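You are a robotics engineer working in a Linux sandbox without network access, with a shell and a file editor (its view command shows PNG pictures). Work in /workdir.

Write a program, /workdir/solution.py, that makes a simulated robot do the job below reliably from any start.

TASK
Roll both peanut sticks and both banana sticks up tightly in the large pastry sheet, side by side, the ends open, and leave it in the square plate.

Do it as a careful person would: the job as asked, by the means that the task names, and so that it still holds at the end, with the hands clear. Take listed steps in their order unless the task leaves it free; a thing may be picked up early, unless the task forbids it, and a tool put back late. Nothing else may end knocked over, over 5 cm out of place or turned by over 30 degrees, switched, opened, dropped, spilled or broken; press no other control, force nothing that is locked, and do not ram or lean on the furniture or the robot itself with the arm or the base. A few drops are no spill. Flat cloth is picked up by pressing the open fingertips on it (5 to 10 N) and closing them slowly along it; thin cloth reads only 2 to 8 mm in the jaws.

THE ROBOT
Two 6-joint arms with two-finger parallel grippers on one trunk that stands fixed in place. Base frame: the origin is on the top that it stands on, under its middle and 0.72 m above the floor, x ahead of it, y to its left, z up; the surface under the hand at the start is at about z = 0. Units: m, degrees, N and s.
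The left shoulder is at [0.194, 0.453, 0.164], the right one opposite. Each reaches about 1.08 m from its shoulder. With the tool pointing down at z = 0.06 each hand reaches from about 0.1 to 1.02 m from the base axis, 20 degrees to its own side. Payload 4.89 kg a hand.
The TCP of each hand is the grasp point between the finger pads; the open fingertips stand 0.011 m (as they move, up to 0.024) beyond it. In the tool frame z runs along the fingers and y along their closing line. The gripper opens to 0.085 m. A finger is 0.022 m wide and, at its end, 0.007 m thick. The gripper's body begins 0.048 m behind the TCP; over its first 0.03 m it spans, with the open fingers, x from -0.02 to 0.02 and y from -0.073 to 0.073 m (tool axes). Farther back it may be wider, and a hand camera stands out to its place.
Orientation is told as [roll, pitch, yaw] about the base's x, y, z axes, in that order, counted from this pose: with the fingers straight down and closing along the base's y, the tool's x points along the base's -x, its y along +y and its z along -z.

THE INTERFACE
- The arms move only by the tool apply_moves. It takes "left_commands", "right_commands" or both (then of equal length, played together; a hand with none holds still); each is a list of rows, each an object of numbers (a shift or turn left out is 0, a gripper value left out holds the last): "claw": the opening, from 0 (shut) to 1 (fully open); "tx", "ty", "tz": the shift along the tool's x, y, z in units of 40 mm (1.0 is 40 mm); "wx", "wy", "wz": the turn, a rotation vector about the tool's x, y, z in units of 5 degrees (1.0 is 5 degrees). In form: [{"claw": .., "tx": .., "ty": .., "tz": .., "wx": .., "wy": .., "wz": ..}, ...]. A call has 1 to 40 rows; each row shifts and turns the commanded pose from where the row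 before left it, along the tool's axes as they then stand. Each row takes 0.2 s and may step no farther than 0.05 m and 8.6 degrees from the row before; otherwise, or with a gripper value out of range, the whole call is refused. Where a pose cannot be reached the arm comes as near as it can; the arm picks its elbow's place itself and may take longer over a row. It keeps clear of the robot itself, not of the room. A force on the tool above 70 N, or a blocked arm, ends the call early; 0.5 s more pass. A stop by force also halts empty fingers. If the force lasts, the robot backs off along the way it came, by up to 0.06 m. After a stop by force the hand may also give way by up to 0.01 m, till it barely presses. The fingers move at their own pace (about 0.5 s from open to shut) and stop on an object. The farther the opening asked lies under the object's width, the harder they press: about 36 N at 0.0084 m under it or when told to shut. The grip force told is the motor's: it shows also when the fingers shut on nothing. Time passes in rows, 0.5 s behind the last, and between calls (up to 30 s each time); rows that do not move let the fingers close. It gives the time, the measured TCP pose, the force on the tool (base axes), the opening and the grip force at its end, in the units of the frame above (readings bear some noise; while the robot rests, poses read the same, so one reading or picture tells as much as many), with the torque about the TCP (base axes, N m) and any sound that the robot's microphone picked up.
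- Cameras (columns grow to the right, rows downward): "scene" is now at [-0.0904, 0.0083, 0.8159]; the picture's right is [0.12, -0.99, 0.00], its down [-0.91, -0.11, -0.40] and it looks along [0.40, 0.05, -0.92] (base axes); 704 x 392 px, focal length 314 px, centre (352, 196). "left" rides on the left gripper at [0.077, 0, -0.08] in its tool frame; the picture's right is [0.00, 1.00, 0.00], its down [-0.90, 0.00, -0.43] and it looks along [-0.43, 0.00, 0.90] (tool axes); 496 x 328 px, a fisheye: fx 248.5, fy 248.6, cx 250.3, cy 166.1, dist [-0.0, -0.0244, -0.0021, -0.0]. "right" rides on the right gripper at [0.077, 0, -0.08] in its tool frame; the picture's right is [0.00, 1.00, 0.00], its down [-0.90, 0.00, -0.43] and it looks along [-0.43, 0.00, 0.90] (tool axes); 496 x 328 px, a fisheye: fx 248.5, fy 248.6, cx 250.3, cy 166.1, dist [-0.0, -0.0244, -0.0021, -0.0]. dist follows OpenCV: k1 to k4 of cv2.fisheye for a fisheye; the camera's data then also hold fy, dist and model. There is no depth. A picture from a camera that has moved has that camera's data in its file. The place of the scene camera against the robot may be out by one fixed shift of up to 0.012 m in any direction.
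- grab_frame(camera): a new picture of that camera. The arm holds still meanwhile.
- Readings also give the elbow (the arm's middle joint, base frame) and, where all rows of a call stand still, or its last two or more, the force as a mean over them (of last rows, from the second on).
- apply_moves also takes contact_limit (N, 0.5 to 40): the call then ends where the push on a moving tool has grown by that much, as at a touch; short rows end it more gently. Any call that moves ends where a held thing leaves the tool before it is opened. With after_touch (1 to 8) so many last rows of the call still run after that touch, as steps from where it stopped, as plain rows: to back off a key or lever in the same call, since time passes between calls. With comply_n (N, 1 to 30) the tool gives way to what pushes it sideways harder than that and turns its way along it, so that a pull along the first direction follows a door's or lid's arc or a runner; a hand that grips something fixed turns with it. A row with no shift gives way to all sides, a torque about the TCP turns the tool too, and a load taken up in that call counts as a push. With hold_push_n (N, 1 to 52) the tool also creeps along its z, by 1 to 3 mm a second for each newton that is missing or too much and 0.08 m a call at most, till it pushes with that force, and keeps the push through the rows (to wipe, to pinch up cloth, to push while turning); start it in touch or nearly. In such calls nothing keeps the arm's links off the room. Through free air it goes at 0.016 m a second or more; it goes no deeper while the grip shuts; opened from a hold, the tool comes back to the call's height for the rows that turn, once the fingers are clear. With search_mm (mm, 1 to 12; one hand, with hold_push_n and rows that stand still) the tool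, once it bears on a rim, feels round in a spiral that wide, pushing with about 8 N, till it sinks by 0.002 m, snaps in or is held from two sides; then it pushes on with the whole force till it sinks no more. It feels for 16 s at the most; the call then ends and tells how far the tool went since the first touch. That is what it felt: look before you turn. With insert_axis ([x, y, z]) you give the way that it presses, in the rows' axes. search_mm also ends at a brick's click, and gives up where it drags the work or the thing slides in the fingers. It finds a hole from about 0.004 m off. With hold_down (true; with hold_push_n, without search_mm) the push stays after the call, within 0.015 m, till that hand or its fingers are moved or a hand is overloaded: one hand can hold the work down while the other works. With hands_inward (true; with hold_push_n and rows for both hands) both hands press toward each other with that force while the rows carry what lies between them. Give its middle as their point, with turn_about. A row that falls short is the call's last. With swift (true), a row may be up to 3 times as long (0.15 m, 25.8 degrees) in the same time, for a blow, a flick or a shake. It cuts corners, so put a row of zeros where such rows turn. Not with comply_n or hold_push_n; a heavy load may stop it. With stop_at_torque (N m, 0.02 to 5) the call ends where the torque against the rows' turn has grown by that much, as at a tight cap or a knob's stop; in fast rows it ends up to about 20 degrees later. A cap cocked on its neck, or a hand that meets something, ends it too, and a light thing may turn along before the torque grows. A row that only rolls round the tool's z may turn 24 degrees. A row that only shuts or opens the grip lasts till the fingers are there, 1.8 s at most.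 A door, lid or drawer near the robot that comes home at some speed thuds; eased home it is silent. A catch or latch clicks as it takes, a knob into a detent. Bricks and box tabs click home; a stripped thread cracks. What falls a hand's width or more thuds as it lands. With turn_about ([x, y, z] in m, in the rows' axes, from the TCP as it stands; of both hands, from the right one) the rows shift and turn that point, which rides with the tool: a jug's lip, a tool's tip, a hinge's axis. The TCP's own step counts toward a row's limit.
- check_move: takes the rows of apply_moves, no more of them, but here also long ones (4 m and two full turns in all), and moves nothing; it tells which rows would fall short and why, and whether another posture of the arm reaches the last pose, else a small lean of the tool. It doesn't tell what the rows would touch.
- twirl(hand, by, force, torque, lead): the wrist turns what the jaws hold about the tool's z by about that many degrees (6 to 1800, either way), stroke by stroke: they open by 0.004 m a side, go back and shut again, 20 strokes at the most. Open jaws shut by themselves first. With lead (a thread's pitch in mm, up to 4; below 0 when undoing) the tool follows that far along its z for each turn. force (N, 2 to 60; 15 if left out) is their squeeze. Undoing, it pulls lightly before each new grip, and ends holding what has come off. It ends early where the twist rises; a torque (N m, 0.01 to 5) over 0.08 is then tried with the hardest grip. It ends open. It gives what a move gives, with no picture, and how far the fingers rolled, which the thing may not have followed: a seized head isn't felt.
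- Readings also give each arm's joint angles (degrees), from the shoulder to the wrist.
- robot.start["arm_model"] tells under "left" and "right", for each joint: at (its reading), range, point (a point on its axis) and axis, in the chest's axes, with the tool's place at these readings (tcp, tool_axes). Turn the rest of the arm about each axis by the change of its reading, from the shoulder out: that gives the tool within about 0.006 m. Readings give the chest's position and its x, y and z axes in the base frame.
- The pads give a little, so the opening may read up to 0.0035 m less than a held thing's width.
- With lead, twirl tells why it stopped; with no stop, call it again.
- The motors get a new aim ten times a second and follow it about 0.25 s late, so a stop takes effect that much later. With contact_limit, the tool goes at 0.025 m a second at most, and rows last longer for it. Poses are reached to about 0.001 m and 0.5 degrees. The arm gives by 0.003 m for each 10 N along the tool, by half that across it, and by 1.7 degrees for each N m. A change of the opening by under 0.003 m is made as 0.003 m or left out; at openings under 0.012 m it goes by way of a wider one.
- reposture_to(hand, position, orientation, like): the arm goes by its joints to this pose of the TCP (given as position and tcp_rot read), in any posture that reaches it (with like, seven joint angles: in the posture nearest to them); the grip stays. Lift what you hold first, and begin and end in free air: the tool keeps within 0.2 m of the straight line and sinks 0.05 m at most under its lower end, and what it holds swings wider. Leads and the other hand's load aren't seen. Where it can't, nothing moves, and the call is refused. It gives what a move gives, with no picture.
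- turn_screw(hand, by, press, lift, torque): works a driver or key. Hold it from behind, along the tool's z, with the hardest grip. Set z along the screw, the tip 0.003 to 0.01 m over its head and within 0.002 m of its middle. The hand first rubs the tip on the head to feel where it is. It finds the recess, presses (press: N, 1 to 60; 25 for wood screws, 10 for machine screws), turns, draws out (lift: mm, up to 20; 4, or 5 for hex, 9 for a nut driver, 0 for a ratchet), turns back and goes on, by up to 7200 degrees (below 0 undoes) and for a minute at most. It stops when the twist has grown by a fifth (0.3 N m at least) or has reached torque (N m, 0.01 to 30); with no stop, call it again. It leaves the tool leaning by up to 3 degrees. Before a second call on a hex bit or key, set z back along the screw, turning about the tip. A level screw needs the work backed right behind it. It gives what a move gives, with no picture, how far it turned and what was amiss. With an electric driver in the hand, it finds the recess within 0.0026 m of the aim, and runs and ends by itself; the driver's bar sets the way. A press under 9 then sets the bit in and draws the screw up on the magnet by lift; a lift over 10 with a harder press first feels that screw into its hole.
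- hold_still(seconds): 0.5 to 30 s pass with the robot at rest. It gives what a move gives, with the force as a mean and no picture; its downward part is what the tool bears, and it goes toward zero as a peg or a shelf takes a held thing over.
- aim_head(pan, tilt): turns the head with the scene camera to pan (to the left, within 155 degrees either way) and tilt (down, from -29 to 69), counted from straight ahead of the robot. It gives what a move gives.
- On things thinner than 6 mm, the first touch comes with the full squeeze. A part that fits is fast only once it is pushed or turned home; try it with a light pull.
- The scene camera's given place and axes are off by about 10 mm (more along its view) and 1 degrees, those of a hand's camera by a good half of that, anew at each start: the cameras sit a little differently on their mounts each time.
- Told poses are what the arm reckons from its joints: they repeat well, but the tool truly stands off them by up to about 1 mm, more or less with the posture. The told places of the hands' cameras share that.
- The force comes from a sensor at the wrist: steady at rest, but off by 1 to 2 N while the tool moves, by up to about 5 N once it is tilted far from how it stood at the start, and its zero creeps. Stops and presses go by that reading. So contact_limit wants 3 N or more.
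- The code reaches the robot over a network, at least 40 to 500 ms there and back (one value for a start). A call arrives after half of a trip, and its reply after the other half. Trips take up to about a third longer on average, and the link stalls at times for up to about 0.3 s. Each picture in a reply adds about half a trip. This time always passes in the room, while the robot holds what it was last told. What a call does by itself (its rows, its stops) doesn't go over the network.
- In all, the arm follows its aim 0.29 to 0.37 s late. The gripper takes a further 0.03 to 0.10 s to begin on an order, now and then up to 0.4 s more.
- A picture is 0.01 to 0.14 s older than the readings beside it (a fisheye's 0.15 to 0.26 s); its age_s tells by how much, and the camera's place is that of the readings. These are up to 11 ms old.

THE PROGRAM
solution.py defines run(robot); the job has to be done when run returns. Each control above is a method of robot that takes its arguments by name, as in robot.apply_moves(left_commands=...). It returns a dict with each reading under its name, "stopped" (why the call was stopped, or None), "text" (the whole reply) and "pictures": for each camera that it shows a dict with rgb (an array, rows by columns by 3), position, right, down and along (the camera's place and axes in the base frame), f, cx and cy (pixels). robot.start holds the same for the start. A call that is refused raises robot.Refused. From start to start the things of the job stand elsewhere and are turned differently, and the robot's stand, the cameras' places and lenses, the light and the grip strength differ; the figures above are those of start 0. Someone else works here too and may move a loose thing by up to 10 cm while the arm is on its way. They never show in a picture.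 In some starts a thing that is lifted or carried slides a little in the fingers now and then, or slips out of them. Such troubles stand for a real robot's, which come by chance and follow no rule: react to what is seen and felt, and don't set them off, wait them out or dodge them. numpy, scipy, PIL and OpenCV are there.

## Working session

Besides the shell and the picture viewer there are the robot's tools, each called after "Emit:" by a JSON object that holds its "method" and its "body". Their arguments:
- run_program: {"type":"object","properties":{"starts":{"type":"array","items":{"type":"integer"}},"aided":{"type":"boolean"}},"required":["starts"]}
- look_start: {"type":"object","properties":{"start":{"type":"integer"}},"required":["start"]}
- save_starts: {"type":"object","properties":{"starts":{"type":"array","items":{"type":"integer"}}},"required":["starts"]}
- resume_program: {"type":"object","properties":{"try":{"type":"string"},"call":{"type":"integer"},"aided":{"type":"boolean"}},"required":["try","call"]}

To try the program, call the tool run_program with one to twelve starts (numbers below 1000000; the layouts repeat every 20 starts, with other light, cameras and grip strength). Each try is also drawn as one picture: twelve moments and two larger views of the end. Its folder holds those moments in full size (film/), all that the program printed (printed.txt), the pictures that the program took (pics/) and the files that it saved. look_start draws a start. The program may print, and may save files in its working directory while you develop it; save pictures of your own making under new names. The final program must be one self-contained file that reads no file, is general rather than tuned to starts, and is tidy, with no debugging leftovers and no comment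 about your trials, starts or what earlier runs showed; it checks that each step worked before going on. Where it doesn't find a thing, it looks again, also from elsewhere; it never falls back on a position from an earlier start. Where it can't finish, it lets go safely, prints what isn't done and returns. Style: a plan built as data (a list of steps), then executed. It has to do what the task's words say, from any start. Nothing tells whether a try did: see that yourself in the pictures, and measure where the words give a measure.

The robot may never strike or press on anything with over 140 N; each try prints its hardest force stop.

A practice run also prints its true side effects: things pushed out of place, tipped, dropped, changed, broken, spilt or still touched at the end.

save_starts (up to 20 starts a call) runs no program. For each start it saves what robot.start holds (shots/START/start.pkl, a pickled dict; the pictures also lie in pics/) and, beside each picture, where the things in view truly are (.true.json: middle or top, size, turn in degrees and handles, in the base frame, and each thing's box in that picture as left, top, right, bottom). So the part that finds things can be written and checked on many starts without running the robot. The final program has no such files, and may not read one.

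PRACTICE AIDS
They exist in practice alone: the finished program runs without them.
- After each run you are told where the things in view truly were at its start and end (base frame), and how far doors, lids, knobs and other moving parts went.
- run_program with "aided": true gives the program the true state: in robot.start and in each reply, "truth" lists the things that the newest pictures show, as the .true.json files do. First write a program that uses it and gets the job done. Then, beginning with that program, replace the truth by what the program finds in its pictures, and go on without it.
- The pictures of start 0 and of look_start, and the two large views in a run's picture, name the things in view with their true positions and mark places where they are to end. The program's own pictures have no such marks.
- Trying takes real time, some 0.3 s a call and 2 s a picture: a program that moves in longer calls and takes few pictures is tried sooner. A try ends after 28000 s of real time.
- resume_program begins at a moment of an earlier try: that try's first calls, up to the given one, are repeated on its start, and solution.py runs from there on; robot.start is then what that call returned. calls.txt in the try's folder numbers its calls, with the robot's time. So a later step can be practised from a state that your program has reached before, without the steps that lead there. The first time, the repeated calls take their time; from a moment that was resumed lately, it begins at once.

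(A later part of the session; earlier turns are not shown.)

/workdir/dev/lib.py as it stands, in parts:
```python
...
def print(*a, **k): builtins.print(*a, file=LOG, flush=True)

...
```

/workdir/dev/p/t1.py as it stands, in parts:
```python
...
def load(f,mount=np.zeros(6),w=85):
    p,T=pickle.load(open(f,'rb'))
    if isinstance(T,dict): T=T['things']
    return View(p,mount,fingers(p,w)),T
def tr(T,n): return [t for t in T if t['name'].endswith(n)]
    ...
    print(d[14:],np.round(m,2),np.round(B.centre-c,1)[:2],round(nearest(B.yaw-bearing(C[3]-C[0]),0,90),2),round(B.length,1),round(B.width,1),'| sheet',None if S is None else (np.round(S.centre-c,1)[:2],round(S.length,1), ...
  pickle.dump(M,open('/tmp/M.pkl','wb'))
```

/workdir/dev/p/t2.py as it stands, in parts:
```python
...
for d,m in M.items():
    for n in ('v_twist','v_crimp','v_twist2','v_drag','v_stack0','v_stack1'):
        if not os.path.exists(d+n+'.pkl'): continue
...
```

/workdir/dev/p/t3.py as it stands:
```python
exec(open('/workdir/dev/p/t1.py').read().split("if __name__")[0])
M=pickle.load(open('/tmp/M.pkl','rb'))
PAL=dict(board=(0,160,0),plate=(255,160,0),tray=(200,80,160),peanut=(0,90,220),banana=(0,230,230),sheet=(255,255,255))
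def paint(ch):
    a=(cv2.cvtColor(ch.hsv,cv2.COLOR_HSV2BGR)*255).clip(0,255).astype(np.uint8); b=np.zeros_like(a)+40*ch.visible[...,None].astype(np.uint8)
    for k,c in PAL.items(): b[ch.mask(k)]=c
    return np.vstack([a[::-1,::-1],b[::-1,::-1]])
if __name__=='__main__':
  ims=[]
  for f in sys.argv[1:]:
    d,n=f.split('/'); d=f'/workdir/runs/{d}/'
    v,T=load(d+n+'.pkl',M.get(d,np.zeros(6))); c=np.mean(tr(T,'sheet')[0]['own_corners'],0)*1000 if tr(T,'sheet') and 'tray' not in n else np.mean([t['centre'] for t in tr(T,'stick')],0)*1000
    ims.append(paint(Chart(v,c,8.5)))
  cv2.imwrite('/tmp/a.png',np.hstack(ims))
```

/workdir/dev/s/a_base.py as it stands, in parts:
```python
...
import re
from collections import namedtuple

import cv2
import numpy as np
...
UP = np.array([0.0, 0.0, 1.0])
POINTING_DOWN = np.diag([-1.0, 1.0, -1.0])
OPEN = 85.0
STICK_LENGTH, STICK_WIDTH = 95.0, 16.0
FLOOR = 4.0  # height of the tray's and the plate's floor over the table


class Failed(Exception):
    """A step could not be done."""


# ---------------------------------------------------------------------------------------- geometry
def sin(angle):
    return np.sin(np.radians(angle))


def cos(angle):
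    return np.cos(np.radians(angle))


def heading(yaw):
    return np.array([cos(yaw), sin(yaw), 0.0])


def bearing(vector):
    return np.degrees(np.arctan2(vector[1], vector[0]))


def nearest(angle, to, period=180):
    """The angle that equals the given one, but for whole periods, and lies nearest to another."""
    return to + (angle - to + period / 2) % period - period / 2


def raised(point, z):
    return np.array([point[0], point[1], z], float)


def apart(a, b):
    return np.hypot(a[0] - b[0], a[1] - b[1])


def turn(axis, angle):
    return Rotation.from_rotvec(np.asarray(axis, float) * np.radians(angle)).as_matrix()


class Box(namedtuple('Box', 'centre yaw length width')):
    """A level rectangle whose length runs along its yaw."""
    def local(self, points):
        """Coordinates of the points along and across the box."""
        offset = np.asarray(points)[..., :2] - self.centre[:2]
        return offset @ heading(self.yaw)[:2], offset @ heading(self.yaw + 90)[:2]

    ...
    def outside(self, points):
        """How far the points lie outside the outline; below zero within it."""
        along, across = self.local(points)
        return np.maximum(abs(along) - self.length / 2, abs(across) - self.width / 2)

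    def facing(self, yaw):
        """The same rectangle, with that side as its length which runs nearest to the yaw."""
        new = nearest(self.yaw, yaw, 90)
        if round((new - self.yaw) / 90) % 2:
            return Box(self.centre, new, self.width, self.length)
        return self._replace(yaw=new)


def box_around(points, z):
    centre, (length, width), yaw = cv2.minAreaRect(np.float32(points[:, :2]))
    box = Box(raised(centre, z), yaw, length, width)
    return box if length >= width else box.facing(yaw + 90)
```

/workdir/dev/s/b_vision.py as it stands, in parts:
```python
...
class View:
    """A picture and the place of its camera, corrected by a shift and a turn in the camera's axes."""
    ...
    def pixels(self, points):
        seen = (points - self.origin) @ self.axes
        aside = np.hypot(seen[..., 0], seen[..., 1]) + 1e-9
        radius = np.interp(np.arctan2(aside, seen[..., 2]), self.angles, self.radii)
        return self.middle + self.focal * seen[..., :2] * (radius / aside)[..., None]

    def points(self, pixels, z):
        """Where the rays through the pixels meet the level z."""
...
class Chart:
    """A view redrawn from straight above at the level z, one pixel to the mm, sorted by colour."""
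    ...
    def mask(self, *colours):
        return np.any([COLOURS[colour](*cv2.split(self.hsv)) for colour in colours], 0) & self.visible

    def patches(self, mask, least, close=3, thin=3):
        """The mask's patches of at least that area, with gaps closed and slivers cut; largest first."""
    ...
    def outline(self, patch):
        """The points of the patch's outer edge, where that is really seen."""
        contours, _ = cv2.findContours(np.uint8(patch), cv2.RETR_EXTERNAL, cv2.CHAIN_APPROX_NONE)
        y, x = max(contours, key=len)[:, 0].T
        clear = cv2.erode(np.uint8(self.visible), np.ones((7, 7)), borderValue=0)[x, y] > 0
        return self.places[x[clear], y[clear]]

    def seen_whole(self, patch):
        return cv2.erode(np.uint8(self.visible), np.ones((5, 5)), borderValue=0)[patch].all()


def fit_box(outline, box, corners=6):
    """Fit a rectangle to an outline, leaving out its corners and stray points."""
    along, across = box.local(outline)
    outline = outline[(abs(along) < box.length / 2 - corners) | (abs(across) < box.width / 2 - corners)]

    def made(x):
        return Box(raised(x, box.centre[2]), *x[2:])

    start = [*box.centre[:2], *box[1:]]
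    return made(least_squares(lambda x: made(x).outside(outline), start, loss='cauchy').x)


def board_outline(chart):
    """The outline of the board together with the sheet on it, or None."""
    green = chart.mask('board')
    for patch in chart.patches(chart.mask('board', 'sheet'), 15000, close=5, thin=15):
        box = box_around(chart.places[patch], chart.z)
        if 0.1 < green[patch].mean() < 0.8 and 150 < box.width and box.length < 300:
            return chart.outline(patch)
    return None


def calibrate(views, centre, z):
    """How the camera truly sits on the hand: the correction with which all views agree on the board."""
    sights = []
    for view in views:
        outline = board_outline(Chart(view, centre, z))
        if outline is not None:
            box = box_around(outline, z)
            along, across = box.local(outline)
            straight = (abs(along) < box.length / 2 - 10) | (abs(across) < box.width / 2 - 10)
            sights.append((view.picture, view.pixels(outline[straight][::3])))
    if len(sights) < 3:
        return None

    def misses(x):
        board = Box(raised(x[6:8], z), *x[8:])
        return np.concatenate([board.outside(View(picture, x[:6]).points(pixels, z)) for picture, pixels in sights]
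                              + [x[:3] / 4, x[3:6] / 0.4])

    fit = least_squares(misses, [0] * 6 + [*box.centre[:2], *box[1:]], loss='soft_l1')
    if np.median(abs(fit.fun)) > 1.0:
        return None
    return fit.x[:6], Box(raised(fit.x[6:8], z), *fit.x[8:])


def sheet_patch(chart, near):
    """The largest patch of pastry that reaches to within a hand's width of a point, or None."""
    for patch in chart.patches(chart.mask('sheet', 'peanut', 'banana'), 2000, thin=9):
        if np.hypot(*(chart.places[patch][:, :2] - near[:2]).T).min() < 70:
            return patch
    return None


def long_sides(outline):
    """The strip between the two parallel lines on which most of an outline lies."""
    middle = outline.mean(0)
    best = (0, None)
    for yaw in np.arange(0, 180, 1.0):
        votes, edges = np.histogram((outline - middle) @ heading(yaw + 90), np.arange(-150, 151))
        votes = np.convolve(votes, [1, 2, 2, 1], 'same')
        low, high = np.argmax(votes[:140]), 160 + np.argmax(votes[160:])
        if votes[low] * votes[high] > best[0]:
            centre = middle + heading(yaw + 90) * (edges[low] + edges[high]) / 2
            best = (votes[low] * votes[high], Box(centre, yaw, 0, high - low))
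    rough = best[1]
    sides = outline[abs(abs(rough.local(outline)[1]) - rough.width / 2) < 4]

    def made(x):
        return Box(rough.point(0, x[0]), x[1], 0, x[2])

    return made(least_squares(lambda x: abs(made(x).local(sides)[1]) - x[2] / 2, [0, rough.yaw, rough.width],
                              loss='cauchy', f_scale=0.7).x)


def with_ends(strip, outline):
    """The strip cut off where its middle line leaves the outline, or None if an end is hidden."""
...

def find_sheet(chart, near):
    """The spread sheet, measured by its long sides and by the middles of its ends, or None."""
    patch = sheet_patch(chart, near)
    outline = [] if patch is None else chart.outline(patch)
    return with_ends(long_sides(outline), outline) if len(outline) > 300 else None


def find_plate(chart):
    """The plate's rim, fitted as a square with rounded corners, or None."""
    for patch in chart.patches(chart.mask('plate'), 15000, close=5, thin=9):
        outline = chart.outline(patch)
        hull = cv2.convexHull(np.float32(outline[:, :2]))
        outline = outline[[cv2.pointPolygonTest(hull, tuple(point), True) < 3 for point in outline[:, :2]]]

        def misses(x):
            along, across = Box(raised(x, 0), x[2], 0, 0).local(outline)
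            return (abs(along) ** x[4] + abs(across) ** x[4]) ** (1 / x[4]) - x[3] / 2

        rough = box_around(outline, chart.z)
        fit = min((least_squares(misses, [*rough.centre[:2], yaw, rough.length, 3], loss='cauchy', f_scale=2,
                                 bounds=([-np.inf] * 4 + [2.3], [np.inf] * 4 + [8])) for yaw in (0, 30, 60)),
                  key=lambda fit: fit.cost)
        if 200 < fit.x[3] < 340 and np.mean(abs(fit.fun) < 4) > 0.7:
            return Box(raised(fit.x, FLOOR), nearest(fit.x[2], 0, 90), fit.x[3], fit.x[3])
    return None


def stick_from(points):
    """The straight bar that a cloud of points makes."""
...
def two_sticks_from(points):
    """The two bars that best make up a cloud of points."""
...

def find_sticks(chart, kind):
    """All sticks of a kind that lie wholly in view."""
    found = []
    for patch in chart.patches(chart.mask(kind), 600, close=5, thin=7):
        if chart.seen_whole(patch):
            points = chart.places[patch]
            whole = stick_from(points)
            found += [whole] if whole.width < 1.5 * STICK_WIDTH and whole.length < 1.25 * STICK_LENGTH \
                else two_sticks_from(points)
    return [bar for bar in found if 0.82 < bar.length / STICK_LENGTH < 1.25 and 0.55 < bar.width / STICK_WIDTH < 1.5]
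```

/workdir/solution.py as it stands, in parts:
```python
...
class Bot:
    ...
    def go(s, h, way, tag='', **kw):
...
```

View /tmp/a.png

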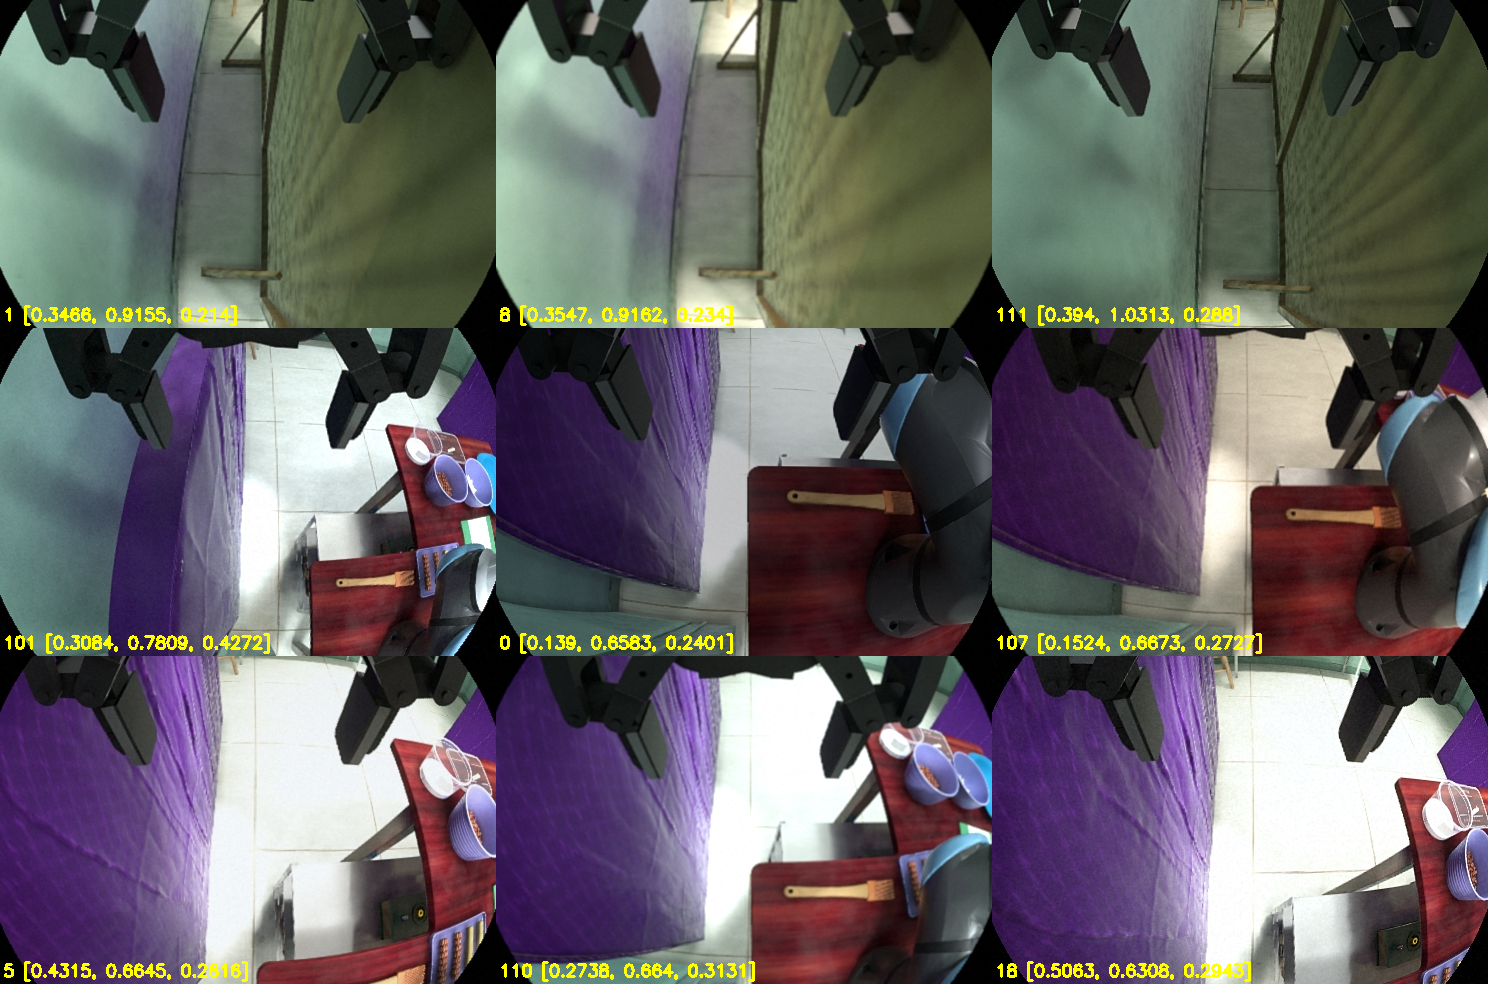

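Emit:
{"method": "save_starts", "body": {"starts": [121,128,131,141,148,151,161,168,171,181,188,191,120,124,127,130,125,150,140,147]}}

```text
shots/121: start.pkl, pics/000_scene.true.json, pics/000_right.true.json, pics/000_left.true.json
shots/128: start.pkl, pics/000_scene.true.json, pics/000_right.true.json, pics/000_left.true.json
shots/131: start.pkl, pics/000_scene.true.json, pics/000_right.true.json, pics/000_left.true.json
shots/141: start.pkl, pics/000_scene.true.json, pics/000_right.true.json, pics/000_left.true.json
shots/148: start.pkl, pics/000_scene.true.json, pics/000_right.true.json, pics/000_left.true.json
shots/151: start.pkl, pics/000_scene.true.json, pics/000_right.true.json, pics/000_left.true.json
shots/161: start.pkl, pics/000_scene.true.json, pics/000_right.true.json, pics/000_left.true.json
shots/168: start.pkl, pics/000_scene.true.json, pics/000_right.true.json, pics/000_left.true.json
shots/171: start.pkl, pics/000_scene.true.json, pics/000_right.true.json, pics/000_left.true.json
shots/181: start.pkl, pics/000_scene.true.json, pics/000_right.true.json, pics/000_left.true.json
shots/188: start.pkl, pics/000_scene.true.json, pics/000_right.true.json, pics/000_left.true.json
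shots/191: start.pkl, pics/000_scene.true.json, pics/000_right.true.json, pics/000_left.true.json
shots/120: start.pkl, pics/000_scene.true.json, pics/000_right.true.json, pics/000_left.true.json
shots/124: start.pkl, pics/000_scene.true.json, pics/000_right.true.json, pics/000_left.true.json
shots/127: start.pkl, pics/000_scene.true.json, pics/000_right.true.json, pics/000_left.true.json
shots/130: start.pkl, pics/000_scene.true.json, pics/000_right.true.json, pics/000_left.true.json
shots/125: start.pkl, pics/000_scene.true.json, pics/000_right.true.json, pics/000_left.true.json
shots/150: start.pkl, pics/000_scene.true.json, pics/000_right.true.json, pics/000_left.true.json
shots/140: start.pkl, pics/000_scene.true.json, pics/000_right.true.json, pics/000_left.true.json
shots/147: start.pkl, pics/000_scene.true.json, pics/000_right.true.json, pics/000_left.true.json
```

```bash
cd /workdir; cat > dev/p/t6.py <<'P'
exec(open('/workdir/dev/p/t1.py').read().split("if __name__")[0])
for s in [121, 128, 131, 141, 148, 151, 161, 168, 171, 181, 188, 191, 120, 124, 127, 130, 125, 150, 140, 147]:
    st=pickle.load(open(f'/workdir/shots/{s}/start.pkl','rb')); print(s,s%20,st['left_position'],st['left_joint angles'][0],end=' | ' if s%2 else '\n')
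print()
for s,px in ((1,[(178,170),(265,170),(265,100),(262,280)]),(8,[(673-496,170),(761-496,170)]),(111,[(1203-992,170),(1280-992,170)]),(101,[(240,170),(180,200),(115,200)]),(0,[(700-496,588-328),(715-496,400-328)]),(5,[(210,200)]),(18,[(1210-992,200)])):
    st=pickle.load(open(f'/workdir/shots/{s}/start.pkl','rb')); v=View(st['pictures']['left'])
    q=np.array([(495-x,327-y) for x,y in px],float); print(s,st['left_position'],np.round(v.points(q,-720.)[:,:2]).tolist(), np.round(v.points(q,360.)[:,:2]).tolist() if s==101 else '')
P
python3 dev/p/t6.py
```

```text
121 1 [0.347, 0.9143, 0.2138] -73.4 | 128 8 [0.3927, 1.0413, 0.261] -72.8
131 11 [0.3469, 0.9136, 0.214] -73.4 | 141 1 [0.3094, 0.7732, 0.4056] -72.8 | 148 8 [0.4109, 0.4523, 0.2469] -27.7
151 11 [0.3076, 0.7849, 0.4132] -73.5 | 161 1 [0.3926, 1.0411, 0.2935] -72.8 | 168 8 [0.3923, 1.0419, 0.2516] -72.9
171 11 [0.3072, 0.7863, 0.4347] -73.6 | 181 1 [0.4239, 0.4794, 0.2695] -30.6 | 188 8 [0.395, 1.0272, 0.2842] -72.3
191 11 [0.3079, 0.7841, 0.3983] -73.5 | 120 0 [0.1558, 0.67, 0.2886] -99.1
124 4 [0.2697, 0.6602, 0.3279] -73.7
127 7 [0.2658, 0.6568, 0.3442] -74.2 | 130 10 [0.3936, 1.0355, 0.2411] -72.6
125 5 [0.3069, 0.7872, 0.399] -73.7 | 150 10 [0.4203, 0.5526, 0.245] -40.7
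140 0 [0.1466, 0.6634, 0.3387] -101.6
147 7 [0.1356, 0.6558, 0.2713] -105.1 | 
1 [0.3466, 0.9155, 0.214] [[708.0, 1221.0], [709.0, 827.0], [1108.0, 811.0], [235.0, 849.0]] 
8 [0.3547, 0.9162, 0.234] [[723.0, 1230.0], [723.0, 824.0]] 
111 [0.394, 1.0313, 0.288] [[785.0, 1191.0], [785.0, 821.0]] 
101 [0.3084, 0.7809, 0.4272] [[762.0, 807.0], [590.0, 1121.0], [573.0, 1512.0]] [[295.0, 784.0], [274.0, 821.0], [272.0, 868.0]]
0 [0.139, 0.6583, 0.2401] [[107.0, 826.0], [1142.0, 811.0]] 
5 [0.4315, 0.6645, 0.2616] [[667.0, 818.0]] 
18 [0.5063, 0.6308, 0.2943] [[752.0, 754.0]] 
```

```bash
cd /workdir; cat > dev/p/t7.py <<'P'
exec(open('/workdir/dev/p/t1.py').read().split("if __name__")[0])
import os
M=pickle.load(open('/tmp/M.pkl','rb'))
np.set_printoptions(suppress=True,linewidth=160)
E={}
for d,m in M.items():
    for n in ('v_cal0','v_cal1','v_twist','v_tray0','v_tray1','v_stack0'):
        if not os.path.exists(d+n+'.pkl'): continue
        v,T=load(d+n+'.pkl',m)
        ch=Chart(v,[250,200],15,330)
        for k in ('peanut','banana'):
            S=[np.array(t['centre'])*1000 for t in tr(T,k+' stick')]
            for patch in ch.patches(ch.mask(k),600,close=5,thin=7):
                pts=ch.places[patch]; b=stick_from(pts)
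                real=any(b.outside(p)<5 for p in S)
                if not real and not (70<b.length<130 and b.width<45): continue
                core=cv2.erode(np.uint8(patch),np.ones((5,5)))>0
                if not core.any(): continue
                h,s,val=ch.hsv[core].T
                rough=np.mean(abs(ch.hsv[...,2]-cv2.GaussianBlur(ch.hsv[...,2],(0,0),3))[core])/val.mean()
                E.setdefault((k,real,n if real else ''),[]).append([b.length,b.width,np.median(h),np.median(s),np.median(val),rough*100,ch.seen_whole(patch)])
                if not real and len(E[k,real,''])<14: print(d[14:],n,k,np.round(b.centre),np.round(E[k,real,''][-1],2))
for k,v in sorted(E.items()):
    v=np.array(v); print(k,len(v),'min',np.round(v.min(0),2),'med',np.round(np.median(v,0),2),'max',np.round(v.max(0),2))
P
python3 dev/p/t7.py;  python3 dev/p/t3.py 039_start0/v_tray0 024_start0/v_cal0 024_start8/v_tray0 024_start8/v_tray1
```

```text
023_start0/ v_cal0 peanut [188. 411.  15.] [73.36 34.01 20.    0.56  0.5   2.82  1.  ]
023_start0/ v_twist peanut [189. 422.  15.] [86.16 34.32 20.    0.55  0.45  3.42  1.  ]
023_start3/ v_cal0 peanut [241. 368.  15.] [83.02 34.61 20.7   0.59  0.55  3.14  0.  ]
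023_start3/ v_cal1 peanut [247. 364.  15.] [80.92 35.53 20.11  0.59  0.53  2.8   0.  ]
023_start3/ v_tray1 peanut [243. 383.  15.] [102.59  33.01  20.64   0.61   0.43   4.4    0.  ]
024_start0/ v_cal0 peanut [189. 412.  15.] [74.93 34.26 20.17  0.55  0.5   2.86  1.  ]
024_start0/ v_twist peanut [189. 422.  15.] [86.96 33.88 20.    0.56  0.47  3.31  1.  ]
024_start1/ v_tray0 banana [245. 486.  15.] [74.39 13.27 36.91  0.44  0.99  2.03  1.  ]
024_start10/ v_cal1 peanut [252. 420.  15.] [87.99 35.38 20.04  0.55  0.81  2.31  1.  ]
024_start11/ v_tray0 banana [243. 481.  15.] [94.88 17.47 55.73  0.35  1.    1.77  0.  ]
024_start11/ v_stack0 banana [257. 103.  15.] [91.45 43.46 43.85  0.28  1.    0.5   0.  ]
024_start13/ v_cal0 peanut [194. 325.  15.] [92.33 33.87 20.53  0.6   0.7   3.01  0.  ]
024_start13/ v_tray1 peanut [194. 344.  15.] [125.54  31.52  20.63   0.6    0.62   4.83   0.  ]
024_start15/ v_cal1 peanut [247. 375.  15.] [98.72 34.08 19.61  0.57  0.59  2.35  1.  ]
024_start15/ v_cal1 peanut [256. 475.  15.] [76.37 20.08 31.03  0.44  0.8   3.93  0.  ]
024_start2/ v_cal0 peanut [239. 361.  15.] [72.46 35.8  22.44  0.56  0.65  3.35  1.  ]
024_start2/ v_tray0 banana [246. 453.  15.] [114.07  13.68  37.21   0.44   0.79   2.85   1.  ]
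024_start8/ v_cal1 banana [244. 471.  15.] [75.13 14.85 49.93  0.32  1.    1.4   0.  ]
026_start16/ v_cal1 banana [251. 436.  15.] [75.65 10.67 39.67  0.39  0.96  1.96  0.  ]
028_start16/ v_cal1 banana [251. 438.  15.] [78.79 10.32 39.56  0.39  0.96  1.99  0.  ]
038_start1/ v_tray0 banana [245. 488.  15.] [80.93 13.59 37.28  0.44  0.91  2.25  0.  ]
038_start8/ v_cal1 banana [244. 467.  15.] [78.79 18.22 56.31  0.29  1.    1.25  0.  ]
039_start8/ v_cal1 banana [244. 467.  15.] [78.79 18.22 56.31  0.29  1.    1.25  0.  ]
('banana', False, '') 10 min [74.39 10.32 36.91  0.28  0.79  0.5   0.  ] med [78.79 14.27 41.76  0.37  0.99  1.86  0.  ] max [114.07  43.46  56.31   0.44   1.     2.85   1.  ]
('banana', True, 'v_cal0') 122 min [85.75 14.42 39.88  0.36  0.47  2.69  1.  ] med [89.22 16.83 47.22  0.48  0.71  4.37  1.  ] max [91.28 19.1  56.72  0.57  1.    5.47  1.  ]
('banana', True, 'v_cal1') 122 min [85.71 12.37 39.77  0.37  0.43  3.29  1.  ] med [87.79 17.53 46.83  0.47  0.68  4.36  1.  ] max [90.79 19.32 54.15  0.56  1.    5.27  1.  ]
('banana', True, 'v_stack0') 118 min [87.58 15.25 39.55  0.39  0.42  2.72  0.  ] med [89.95 19.03 46.41  0.48  0.71  3.78  1.  ] max [92.86 21.96 51.34  0.57  1.    4.99  1.  ]
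('banana', True, 'v_tray0') 104 min [47.05 11.57 39.7   0.3   0.66  3.79  0.  ] med [62.3  15.16 45.98  0.47  0.86  5.42  0.  ] max [92.96 18.16 59.68  0.52  1.    7.28  0.  ]
('banana', True, 'v_tray1') 118 min [87.76 13.81 39.74  0.41  0.5   3.03  1.  ] med [91.33 14.92 46.54  0.49  0.73  5.08  1.  ] max [94.9  15.89 59.62  0.57  1.    6.17  1.  ]
('banana', True, 'v_twist') 118 min [87.74 15.52 39.69  0.35  0.44  2.72  1.  ] med [89.82 17.63 47.25  0.48  0.7   4.21  1.  ] max [92.27 20.08 57.37  0.57  1.    5.27  1.  ]
('peanut', False, '') 128 min [70.04 17.42 17.95  0.44  0.23  2.18  0.  ] med [84.88 33.98 20.54  0.58  0.62  3.14  0.  ] max [129.95  36.81  33.59   0.64   0.88   8.6    1.  ]
('peanut', True, 'v_cal0') 122 min [84.7  14.02 17.45  0.53  0.4   4.2   1.  ] med [88.16 15.98 19.63  0.57  0.6   7.73  1.  ] max [90.81 17.31 22.51  0.65  0.91 10.02  1.  ]
('peanut', True, 'v_cal1') 122 min [83.67 14.11 16.75  0.51  0.35  4.7   1.  ] med [87.8  16.1  19.1   0.56  0.57  7.42  1.  ] max [91.8  17.66 21.8   0.64  0.86  9.65  1.  ]
('peanut', True, 'v_stack0') 60 min [86.56 19.06 17.69  0.51  0.39  5.77  0.  ] med [95.53 32.51 21.98  0.63  0.71  9.57  1.  ] max [98.04 34.11 24.35  0.69  0.93 12.6   1.  ]
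('peanut', True, 'v_tray0') 118 min [65.35 12.44 17.9   0.53  0.39  6.97  1.  ] med [90.99 13.37 19.74  0.62  0.55  9.28  1.  ] max [93.89 14.03 21.98  0.64  0.87 11.59  1.  ]
('peanut', True, 'v_tray1') 60 min [54.26 12.69 20.3   0.53  0.32  4.14  0.  ] med [95.46 40.66 22.14  0.6   0.77  7.59  1.  ] max [99.38 45.8  25.02  0.64  0.94 13.23  1.  ]
('peanut', True, 'v_twist') 118 min [68.5  14.31 17.25  0.53  0.35  4.31  0.  ] med [88.8  17.04 19.48  0.57  0.59  8.04  1.  ] max [91.8  18.94 22.33  0.65  0.92 10.3   1.  ]
```

View /tmp/a.png

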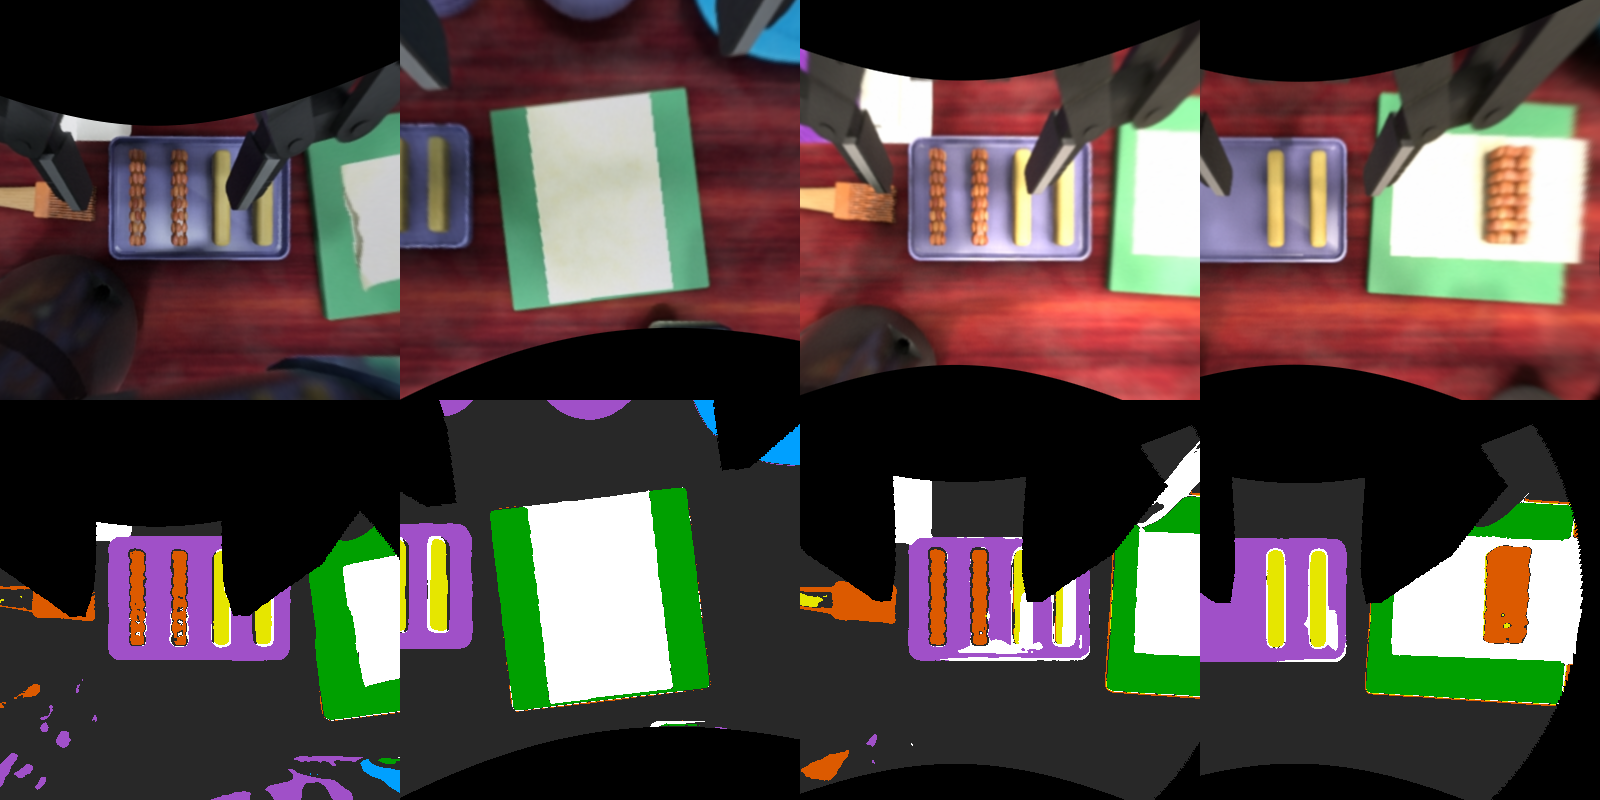

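```bash
cd /workdir; cat > dev/p/t8.py <<'P'
exec(open('/workdir/dev/p/t1.py').read().split("if __name__")[0])
import os
M=pickle.load(open('/tmp/M.pkl','rb'))
np.set_printoptions(suppress=True,linewidth=160)
E={}
for d,m in M.items():
    for n in ('v_twist','v_crimp','v_twist2','v_drag','v_stack0'):
        if not os.path.exists(d+n+'.pkl'): continue
        v,T=load(d+n+'.pkl',m); C=np.array(tr(T,'sheet')[0]['own_corners'])*1000; c=C.mean(0)
        ch=Chart(v,c,8.5); S=find_sheet(ch,c); S=S._replace(yaw=nearest(S.yaw,90)); o=ch.outline(sheet_patch(ch,c))
        a,b=S.local(o)
        dent=[np.median((a*s)[(a*s>60)&(abs(abs(b)-47)<8)])-S.length/2 for s in (-1,1)]
        k=np.argsort(C[:,1]); E.setdefault(n+(' R' if C[k[:2],2].mean()>12 else '')+(' L' if C[k[2:],2].mean()>12 else ''),[]).append(dent)
    if d[14:17] in ('038','039'):
      for n,z in (('v_foldA',38),('v_foldB',38),('v_end',34)):
        v,T=load(d+n+'.pkl',m); st=tr(T,'stick'); c=np.mean([t['centre'] for t in st],0)*1000; y=nearest(np.median([t['yaw'] for t in st]),-20)
        ch=Chart(v,c,z); p=sheet_patch(ch,c); o=ch.outline(p); B=Box(c,y,0,0); a,b=B.local(o); b=b[abs(a)<25]
        A,Bb=B.local(ch.places); core=(abs(A)<35)&(abs(Bb)<11)
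        e=[np.percentile(b,10),np.percentile(b,90),ch.mask('banana','peanut')[core].mean()*100]
        if n!='v_foldA':
            R=with_ends(long_sides(o),o); e+=[*B.local(R.centre),nearest(R.yaw-y,0),R.length,R.width]
            R=box_around(ch.places[p],z); e+=[*B.local(R.centre),nearest(R.yaw-y,0),R.length,R.width]
        E.setdefault(n,[]).append(e)
for k,v in sorted(E.items()):
    v=np.array(v); print(k,len(v),'\n  min',np.round(v.min(0),1),'\n  med',np.round(np.median(v,0),1),'\n  max',np.round(v.max(0),1))
P
python3 dev/p/t8.py
```

```text
v_crimp R 14 
  min [ 6.6 -0.4] 
  med [ 8.3 -0. ] 
  max [9.4 0.4]
v_drag L 11 
  min [-1.5  6.8] 
  med [-0.5  8.4] 
  max [ 1.5 10.2]
v_end 14 
  min [-26.6  18.4   0.   -2.7  -3.4  -2.5 126.1  40.3  -2.1  -7.   -5.9 127.8  45.5] 
  med [-22.6  22.    0.    1.7  -0.5  -1.8 131.3  44.3   1.3   0.9  -1.9 133.7  49.2] 
  max [-18.2  29.7   1.    5.4   5.2  10.  135.1  53.4   5.6   5.4   8.5 137.4  57.1]
v_foldA 14 
  min [-96.4  22.    0. ] 
  med [-25.3  92.9   6.2] 
  max [-21.6  98.6  20.9]
v_foldB 14 
  min [-42.7  18.7   0.   -0.3 -12.1  -1.5 124.9  47.9  -0.1 -13.4  -0.8 126.4  51.4] 
  med [-31.5  21.4   0.    1.9  -5.   -0.3 129.1  52.2   2.1  -6.1  -0.1 131.5  55.3] 
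  max [-18.9  34.4   1.6   5.    7.1   0.6 134.   61.2   5.7   7.3   1.  136.3  65.9]
v_stack0 45 
  min [-1.6 -1. ] 
  med [-0.1  0. ] 
  max [1.2 0.7]
v_stack0 L 7 
  min [-1.2  7.8] 
  med [0.1 8.4] 
  max [0.6 8.9]
v_stack0 R L 7 
  min [7.1 7.4] 
  med [8.7 9.1] 
  max [ 9.4 11.8]
v_twist 59 
  min [-1.9 -0.5] 
  med [-0.2 -0. ] 
  max [1.1 0.6]
v_twist2 L 14 
  min [-4.7  6.6] 
  med [-1.1  7.8] 
  max [ 0.8 10.6]
```

```bash
cd /workdir; python3 - <<'P'
s=open('dev/s/a_base.py').read()
s=s.replace("from collections import namedtuple\n","from collections import namedtuple\nfrom functools import partial\n")
s=s.replace("""OPEN = 85.0
STICK_LENGTH, STICK_WIDTH = 95.0, 16.0
FLOOR = 4.0  # height of the tray's and the plate's floor over the table
""","""OPEN = 85.0

STICK_LENGTH, STICK_WIDTH = 95.0, 16.0
FLOOR, BOARD, SHEET, RIM = 4.0, 8.0, 9.0, 34.0  # heights: tray's and plate's floor, board, sheet, plate's rim
PILE_TOP = SHEET + 2 * STICK_WIDTH
OVERHANG = 14.5  # of the sheet over the board's edge, enough to get a finger under it
LIP = 14.5  # width of the lip that is crimped into the sheet
INNER_FLAP = 72.0  # goes up one side of the pile and over its top
""")
open('dev/s/a_base.py','w').write(s)

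s=open('dev/s/b_vision.py').read()
a=s.index('def fit_box'); b=s.index('def board_outline')
s=s[:a]+'''def spot_board(chart):
    """The board roughly, from the green that shows on both sides of the sheet, or None."""
    greens = [chart.places[patch] for patch in chart.patches(chart.mask('board'), 1500, thin=9)]
    for first, second in combinations_with_replacement(greens, 2):
        box = box_around(np.vstack([first, second]), BOARD)
        if 170 < box.width and box.length < 250:
            return box.facing(0)
    return None


'''+s[b:]
a=s.index('def calibrate'); b=s.index('def sheet_patch')
s=s[:a]+'''def find_board(chart, board):
    """Where a board of known size now lies, or None."""
    outline = board_outline(chart)
    if outline is None:
        return None
    rough = box_around(outline, BOARD)

    def made(x):
        return board._replace(centre=raised(x, BOARD), yaw=x[2])

    fit = min((least_squares(lambda x: made(x).outside(outline), [*box.centre[:2], nearest(box.yaw, 0, 90)],
                             loss='cauchy') for box in (board, rough)), key=lambda fit: fit.cost)
    return made(fit.x) if np.mean(abs(fit.fun) < 4) > 0.5 else None


def calibrate(views, near):
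    """How the camera truly sits on the hand, and the board: what makes all views agree. Else None."""
    sights = []
    for view in views:
        outline = board_outline(Chart(view, near, BOARD))
        if outline is not None:
            rough = box_around(outline, BOARD).facing(0)
            along, across = rough.local(outline)
            straight = (abs(along) < rough.length / 2 - 10) | (abs(across) < rough.width / 2 - 10)
            sights.append((view.picture, view.pixels(outline[straight][::3])))
    if len(sights) < 3:
        return None

    def board(x):
        return Box(raised(x[6:], BOARD), *x[8:])

    def misses(x):
        outlines = [View(picture, x[:6]).points(pixels, BOARD) for picture, pixels in sights]
        return np.concatenate([board(x).outside(np.vstack(outlines)), x[:3] / 4, x[3:6] / 0.4])

    fit = least_squares(misses, [0] * 6 + [*rough.centre[:2], *rough[1:]], loss='soft_l1')
    return (fit.x[:6], board(fit.x)) if np.median(abs(fit.fun)) < 1 else None


def pastry_outline(chart, near, within=70):
    """The outline of the largest piece of pastry near a point, with whatever lies on it, or None."""
    for patch in chart.patches(chart.mask('sheet', 'peanut', 'banana'), 3500, thin=13):
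        points = chart.places[patch]
        if np.hypot(*(points - near)[:, :2].T).min() < within and chart.mask('sheet')[patch].mean() > 0.5:
            outline = chart.outline(patch)
            if len(outline) > 200:
                return outline
    return None


'''+s[s.index('def long_sides'):]
a=s.index('def find_sheet'); b=s.index('def find_plate')
s=s[:a]+'''def find_sheet(chart, near):
    """The spread sheet and whether it has a lip, to which its yaw then points; or None."""
    outline = pastry_outline(chart, near)
    sheet = None if outline is None else with_ends(long_sides(outline), outline)
    if sheet is None or not (105 < sheet.width < 145 and 160 < sheet.length < 225):
        return None
    along, across = sheet.local(outline)
    dents = []  # a lip stands farther in at its middle than near its corners
    for side in (-1, 1):
        corners = side * along[(side * along > 60) & (abs(abs(across) - 0.38 * sheet.width) < 8)]
        dents.append(np.median(corners) - sheet.length / 2 if len(corners) else 0)
    return sheet._replace(yaw=sheet.yaw + 180 * (dents[0] > dents[1])), max(dents) > 3.5


def find_roll(chart, near, within):
    """The rolled-up sheet, or None."""
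    for patch in chart.patches(chart.mask('sheet'), 3500, close=5, thin=25):
        outline = chart.outline(patch)
        if chart.seen_whole(patch) and apart(outline.mean(0), near) < within:
            roll = with_ends(long_sides(outline), outline)
            if roll and 30 < roll.width < 72 and 105 < roll.length < 155:
                return roll
    return None


'''+s[b:]
s=s.replace('''    return None


def stick_from''','''    return None


def plate_contents(chart, plate):
    """The points of the plate's well on which something lies."""
    well = np.hypot(*plate.local(chart.places)) < 0.36 * plate.length
    patches = chart.patches(well & chart.visible & ~chart.mask('plate'), 150, thin=5)
    return chart.places[np.any(patches, 0)] if patches else np.zeros((0, 3))


def stick_from''')
a=s.index('def find_sticks')
s=s[:a]+'''def ground_under(chart, stick):
    """The height of what a stick lies on, told from the colour around it."""
    ring = (abs(stick.outside(chart.places) - 6) < 3) & chart.visible
    shares = {FLOOR: chart.mask('tray')[ring].mean(), SHEET: chart.mask('board', 'sheet')[ring].mean(), 0.0: 0.2}
    return max(shares, key=shares.get)


def find_sticks(chart, kind):
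    """All sticks of a kind that lie wholly in view, each with the height of the ground under it."""
    bars = []
    for patch in chart.patches(chart.mask(kind), 600, close=7, thin=7):
        if chart.seen_whole(patch):
            points = chart.places[patch]
            whole = stick_from(points)
            single = whole.width < 1.5 * STICK_WIDTH and whole.length < 1.25 * STICK_LENGTH
            bars += [whole] if single else two_sticks_from(points)
    # A part of something longer in the same colours, such as a wooden handle, is no stick.
    longer = [patch for patch in chart.patches(chart.mask('peanut', 'banana'), 600, close=9, thin=5)
              if not chart.seen_whole(patch) or box_around(chart.places[patch], 0).length > 1.3 * STICK_LENGTH]
    sticks = []
    for bar in bars:
        if 0.82 < bar.length / STICK_LENGTH < 1.25 and 0.55 < bar.width / STICK_WIDTH < 1.5:
            ground = ground_under(chart, bar)
            if ground or not any((bar.outside(chart.places[patch]) < 0).any() for patch in longer):
                sticks.append(resting(bar, ground, chart.view))
    return sticks


def resting(stick, ground, view):
    """The stick as seen in a view, given that it lies at that height; its centre is put on the ground."""
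    centre = view.points(view.pixels(stick.centre + UP * stick_sight(stick)), ground + 0.7 * STICK_WIDTH)
    return stick._replace(centre=raised(centre, ground))
'''
s=s[:s.index('def resting')].replace("sticks.append(resting(bar, ground, chart.view))","""centre = chart.view.points(chart.view.pixels(bar.centre), ground + STICK_SIGHT)
                sticks.append(bar._replace(centre=raised(centre, ground)))""").rstrip()+'\n'
s=s.replace('''def find_sticks(chart, kind):
    """All sticks of a kind that lie wholly in view, each with the height of the ground under it."""''','''def find_sticks(chart, kind, ground_at):
    """All sticks of a kind that lie wholly in view; their centres are given on the ground under them."""''').replace("ground = ground_under(chart, bar)","ground = ground_at(bar) or ground_under(chart, bar)")
open('dev/s/b_vision.py','w').write(s)
s=open('dev/s/a_base.py').read()
s=s.replace("from functools import partial\n","from functools import partial\nfrom itertools import combinations_with_replacement\n").replace("STICK_LENGTH, STICK_WIDTH = 95.0, 16.0\n","STICK_LENGTH, STICK_WIDTH = 95.0, 16.0\nSTICK_SIGHT = 12.0  # height of the part of a stick that a camera sees from above\n")
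open('dev/s/a_base.py','w').write(s)
P
cat > dev/s/c_hand.py <<'P'


# ------------------------------------------------------------------------------------------ motion

# A pose of the TCP and an opening, to be reached in at least so many rows of at most so many mm.
Aim = namedtuple('Aim', 'position axes opening rows pace', defaults=(OPEN, 1, 40.0))


def pointing(yaw, lean=0.0):
    """The tool's axes with the fingers down; a lean tips the hand's body along the yaw."""
    return turn(UP, yaw) @ turn([0, 1, 0], lean) @ POINTING_DOWN


def finger_reach(opening):
    """How far the fingertips, which swing on links, stand beyond the TCP."""
    return np.sqrt(57.1 ** 2 - (opening / 2 - 5) ** 2) - 32.5


def tips_at(point, axes, opening, **timing):
    """The aim that puts the middle between the fingertips at the point."""
    return Aim(point - axes[:, 2] * finger_reach(opening), axes, opening, **timing)


def corners_at(point, yaw, lean, opening, **timing):
    """The aim that puts the lowest corners of the leaning fingers on both sides of the point."""
    axes = pointing(yaw, lean)
    return tips_at(point + 3 * heading(yaw) + 11 * axes[:, 0], axes, opening, **timing)


class Section:
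    """An upright plane in which the jaws open. Places in it are a distance along its yaw and a height."""

    def __init__(self, origin, yaw):
        self.origin, self.yaw = raised(origin, 0), yaw

    def distance(self, point):
        return (point - self.origin) @ heading(self.yaw)

    def at(self, distance, z, opening, tilt=0.0, finger=0, **timing):
        """The aim with the fingertips there; finger -1 or 1 puts the near or the far one there instead.

        A tilt tips the hand's body toward larger distances.
        """
        tipped = turn(heading(self.yaw + 90), tilt)
        point = self.origin + distance * heading(self.yaw) + z * UP
        point -= finger * opening / 2 * tipped @ heading(self.yaw)
        return tips_at(point, tipped @ pointing(nearest(self.yaw + 90, -30)), opening, **timing)


def split(start, way):
    """One aim for each row of a way."""
    steps = []
    for aim in way:
        shift = aim.position - start.position
        swing = Rotation.from_matrix(start.axes.T @ aim.axes).as_rotvec(degrees=True)
        most = 23 if np.allclose([*shift, *swing[:2]], 0, atol=1e-7) else 8.4
        count = int(np.ceil(max(aim.rows, np.linalg.norm(shift) / aim.pace, np.linalg.norm(swing) / most) - 1e-6))
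        for part in np.arange(1, count + 1) / count:
            axes = start.axes @ Rotation.from_rotvec(swing * part, degrees=True).as_matrix()
            steps.append(Aim(start.position + shift * part, axes, aim.opening))
        start = aim
    return steps


class Hand:
    """One arm, its gripper and its camera."""

    def __init__(self, robot, side):
        self.robot, self.side = robot, side
        self.mount = np.zeros(6)
        self.reply = robot.start
        self.aim = self.measured(OPEN)

    @property
    def width(self):
        return self.reply[f'{self.side}_width'] * 1000

    @property
    def grip(self):
        return self.reply[f'{self.side}_finger_force']

    @property
    def yaw(self):
        return nearest(bearing(self.aim.axes[:, 1]) - 90, -50, 360)

    def holds(self):
        return self.grip > 0.7 and self.width > 0.4

    def measured(self, opening):
        axes = Rotation.from_euler('xyz', self.reply[f'{self.side}_tcp_rot'], degrees=True).as_matrix()
        return Aim(np.array(self.reply[f'{self.side}_position']) * 1000, axes @ POINTING_DOWN, opening)

    def commands(self, steps):
        rows = []
        for last, step in zip([self.aim, *steps], steps):
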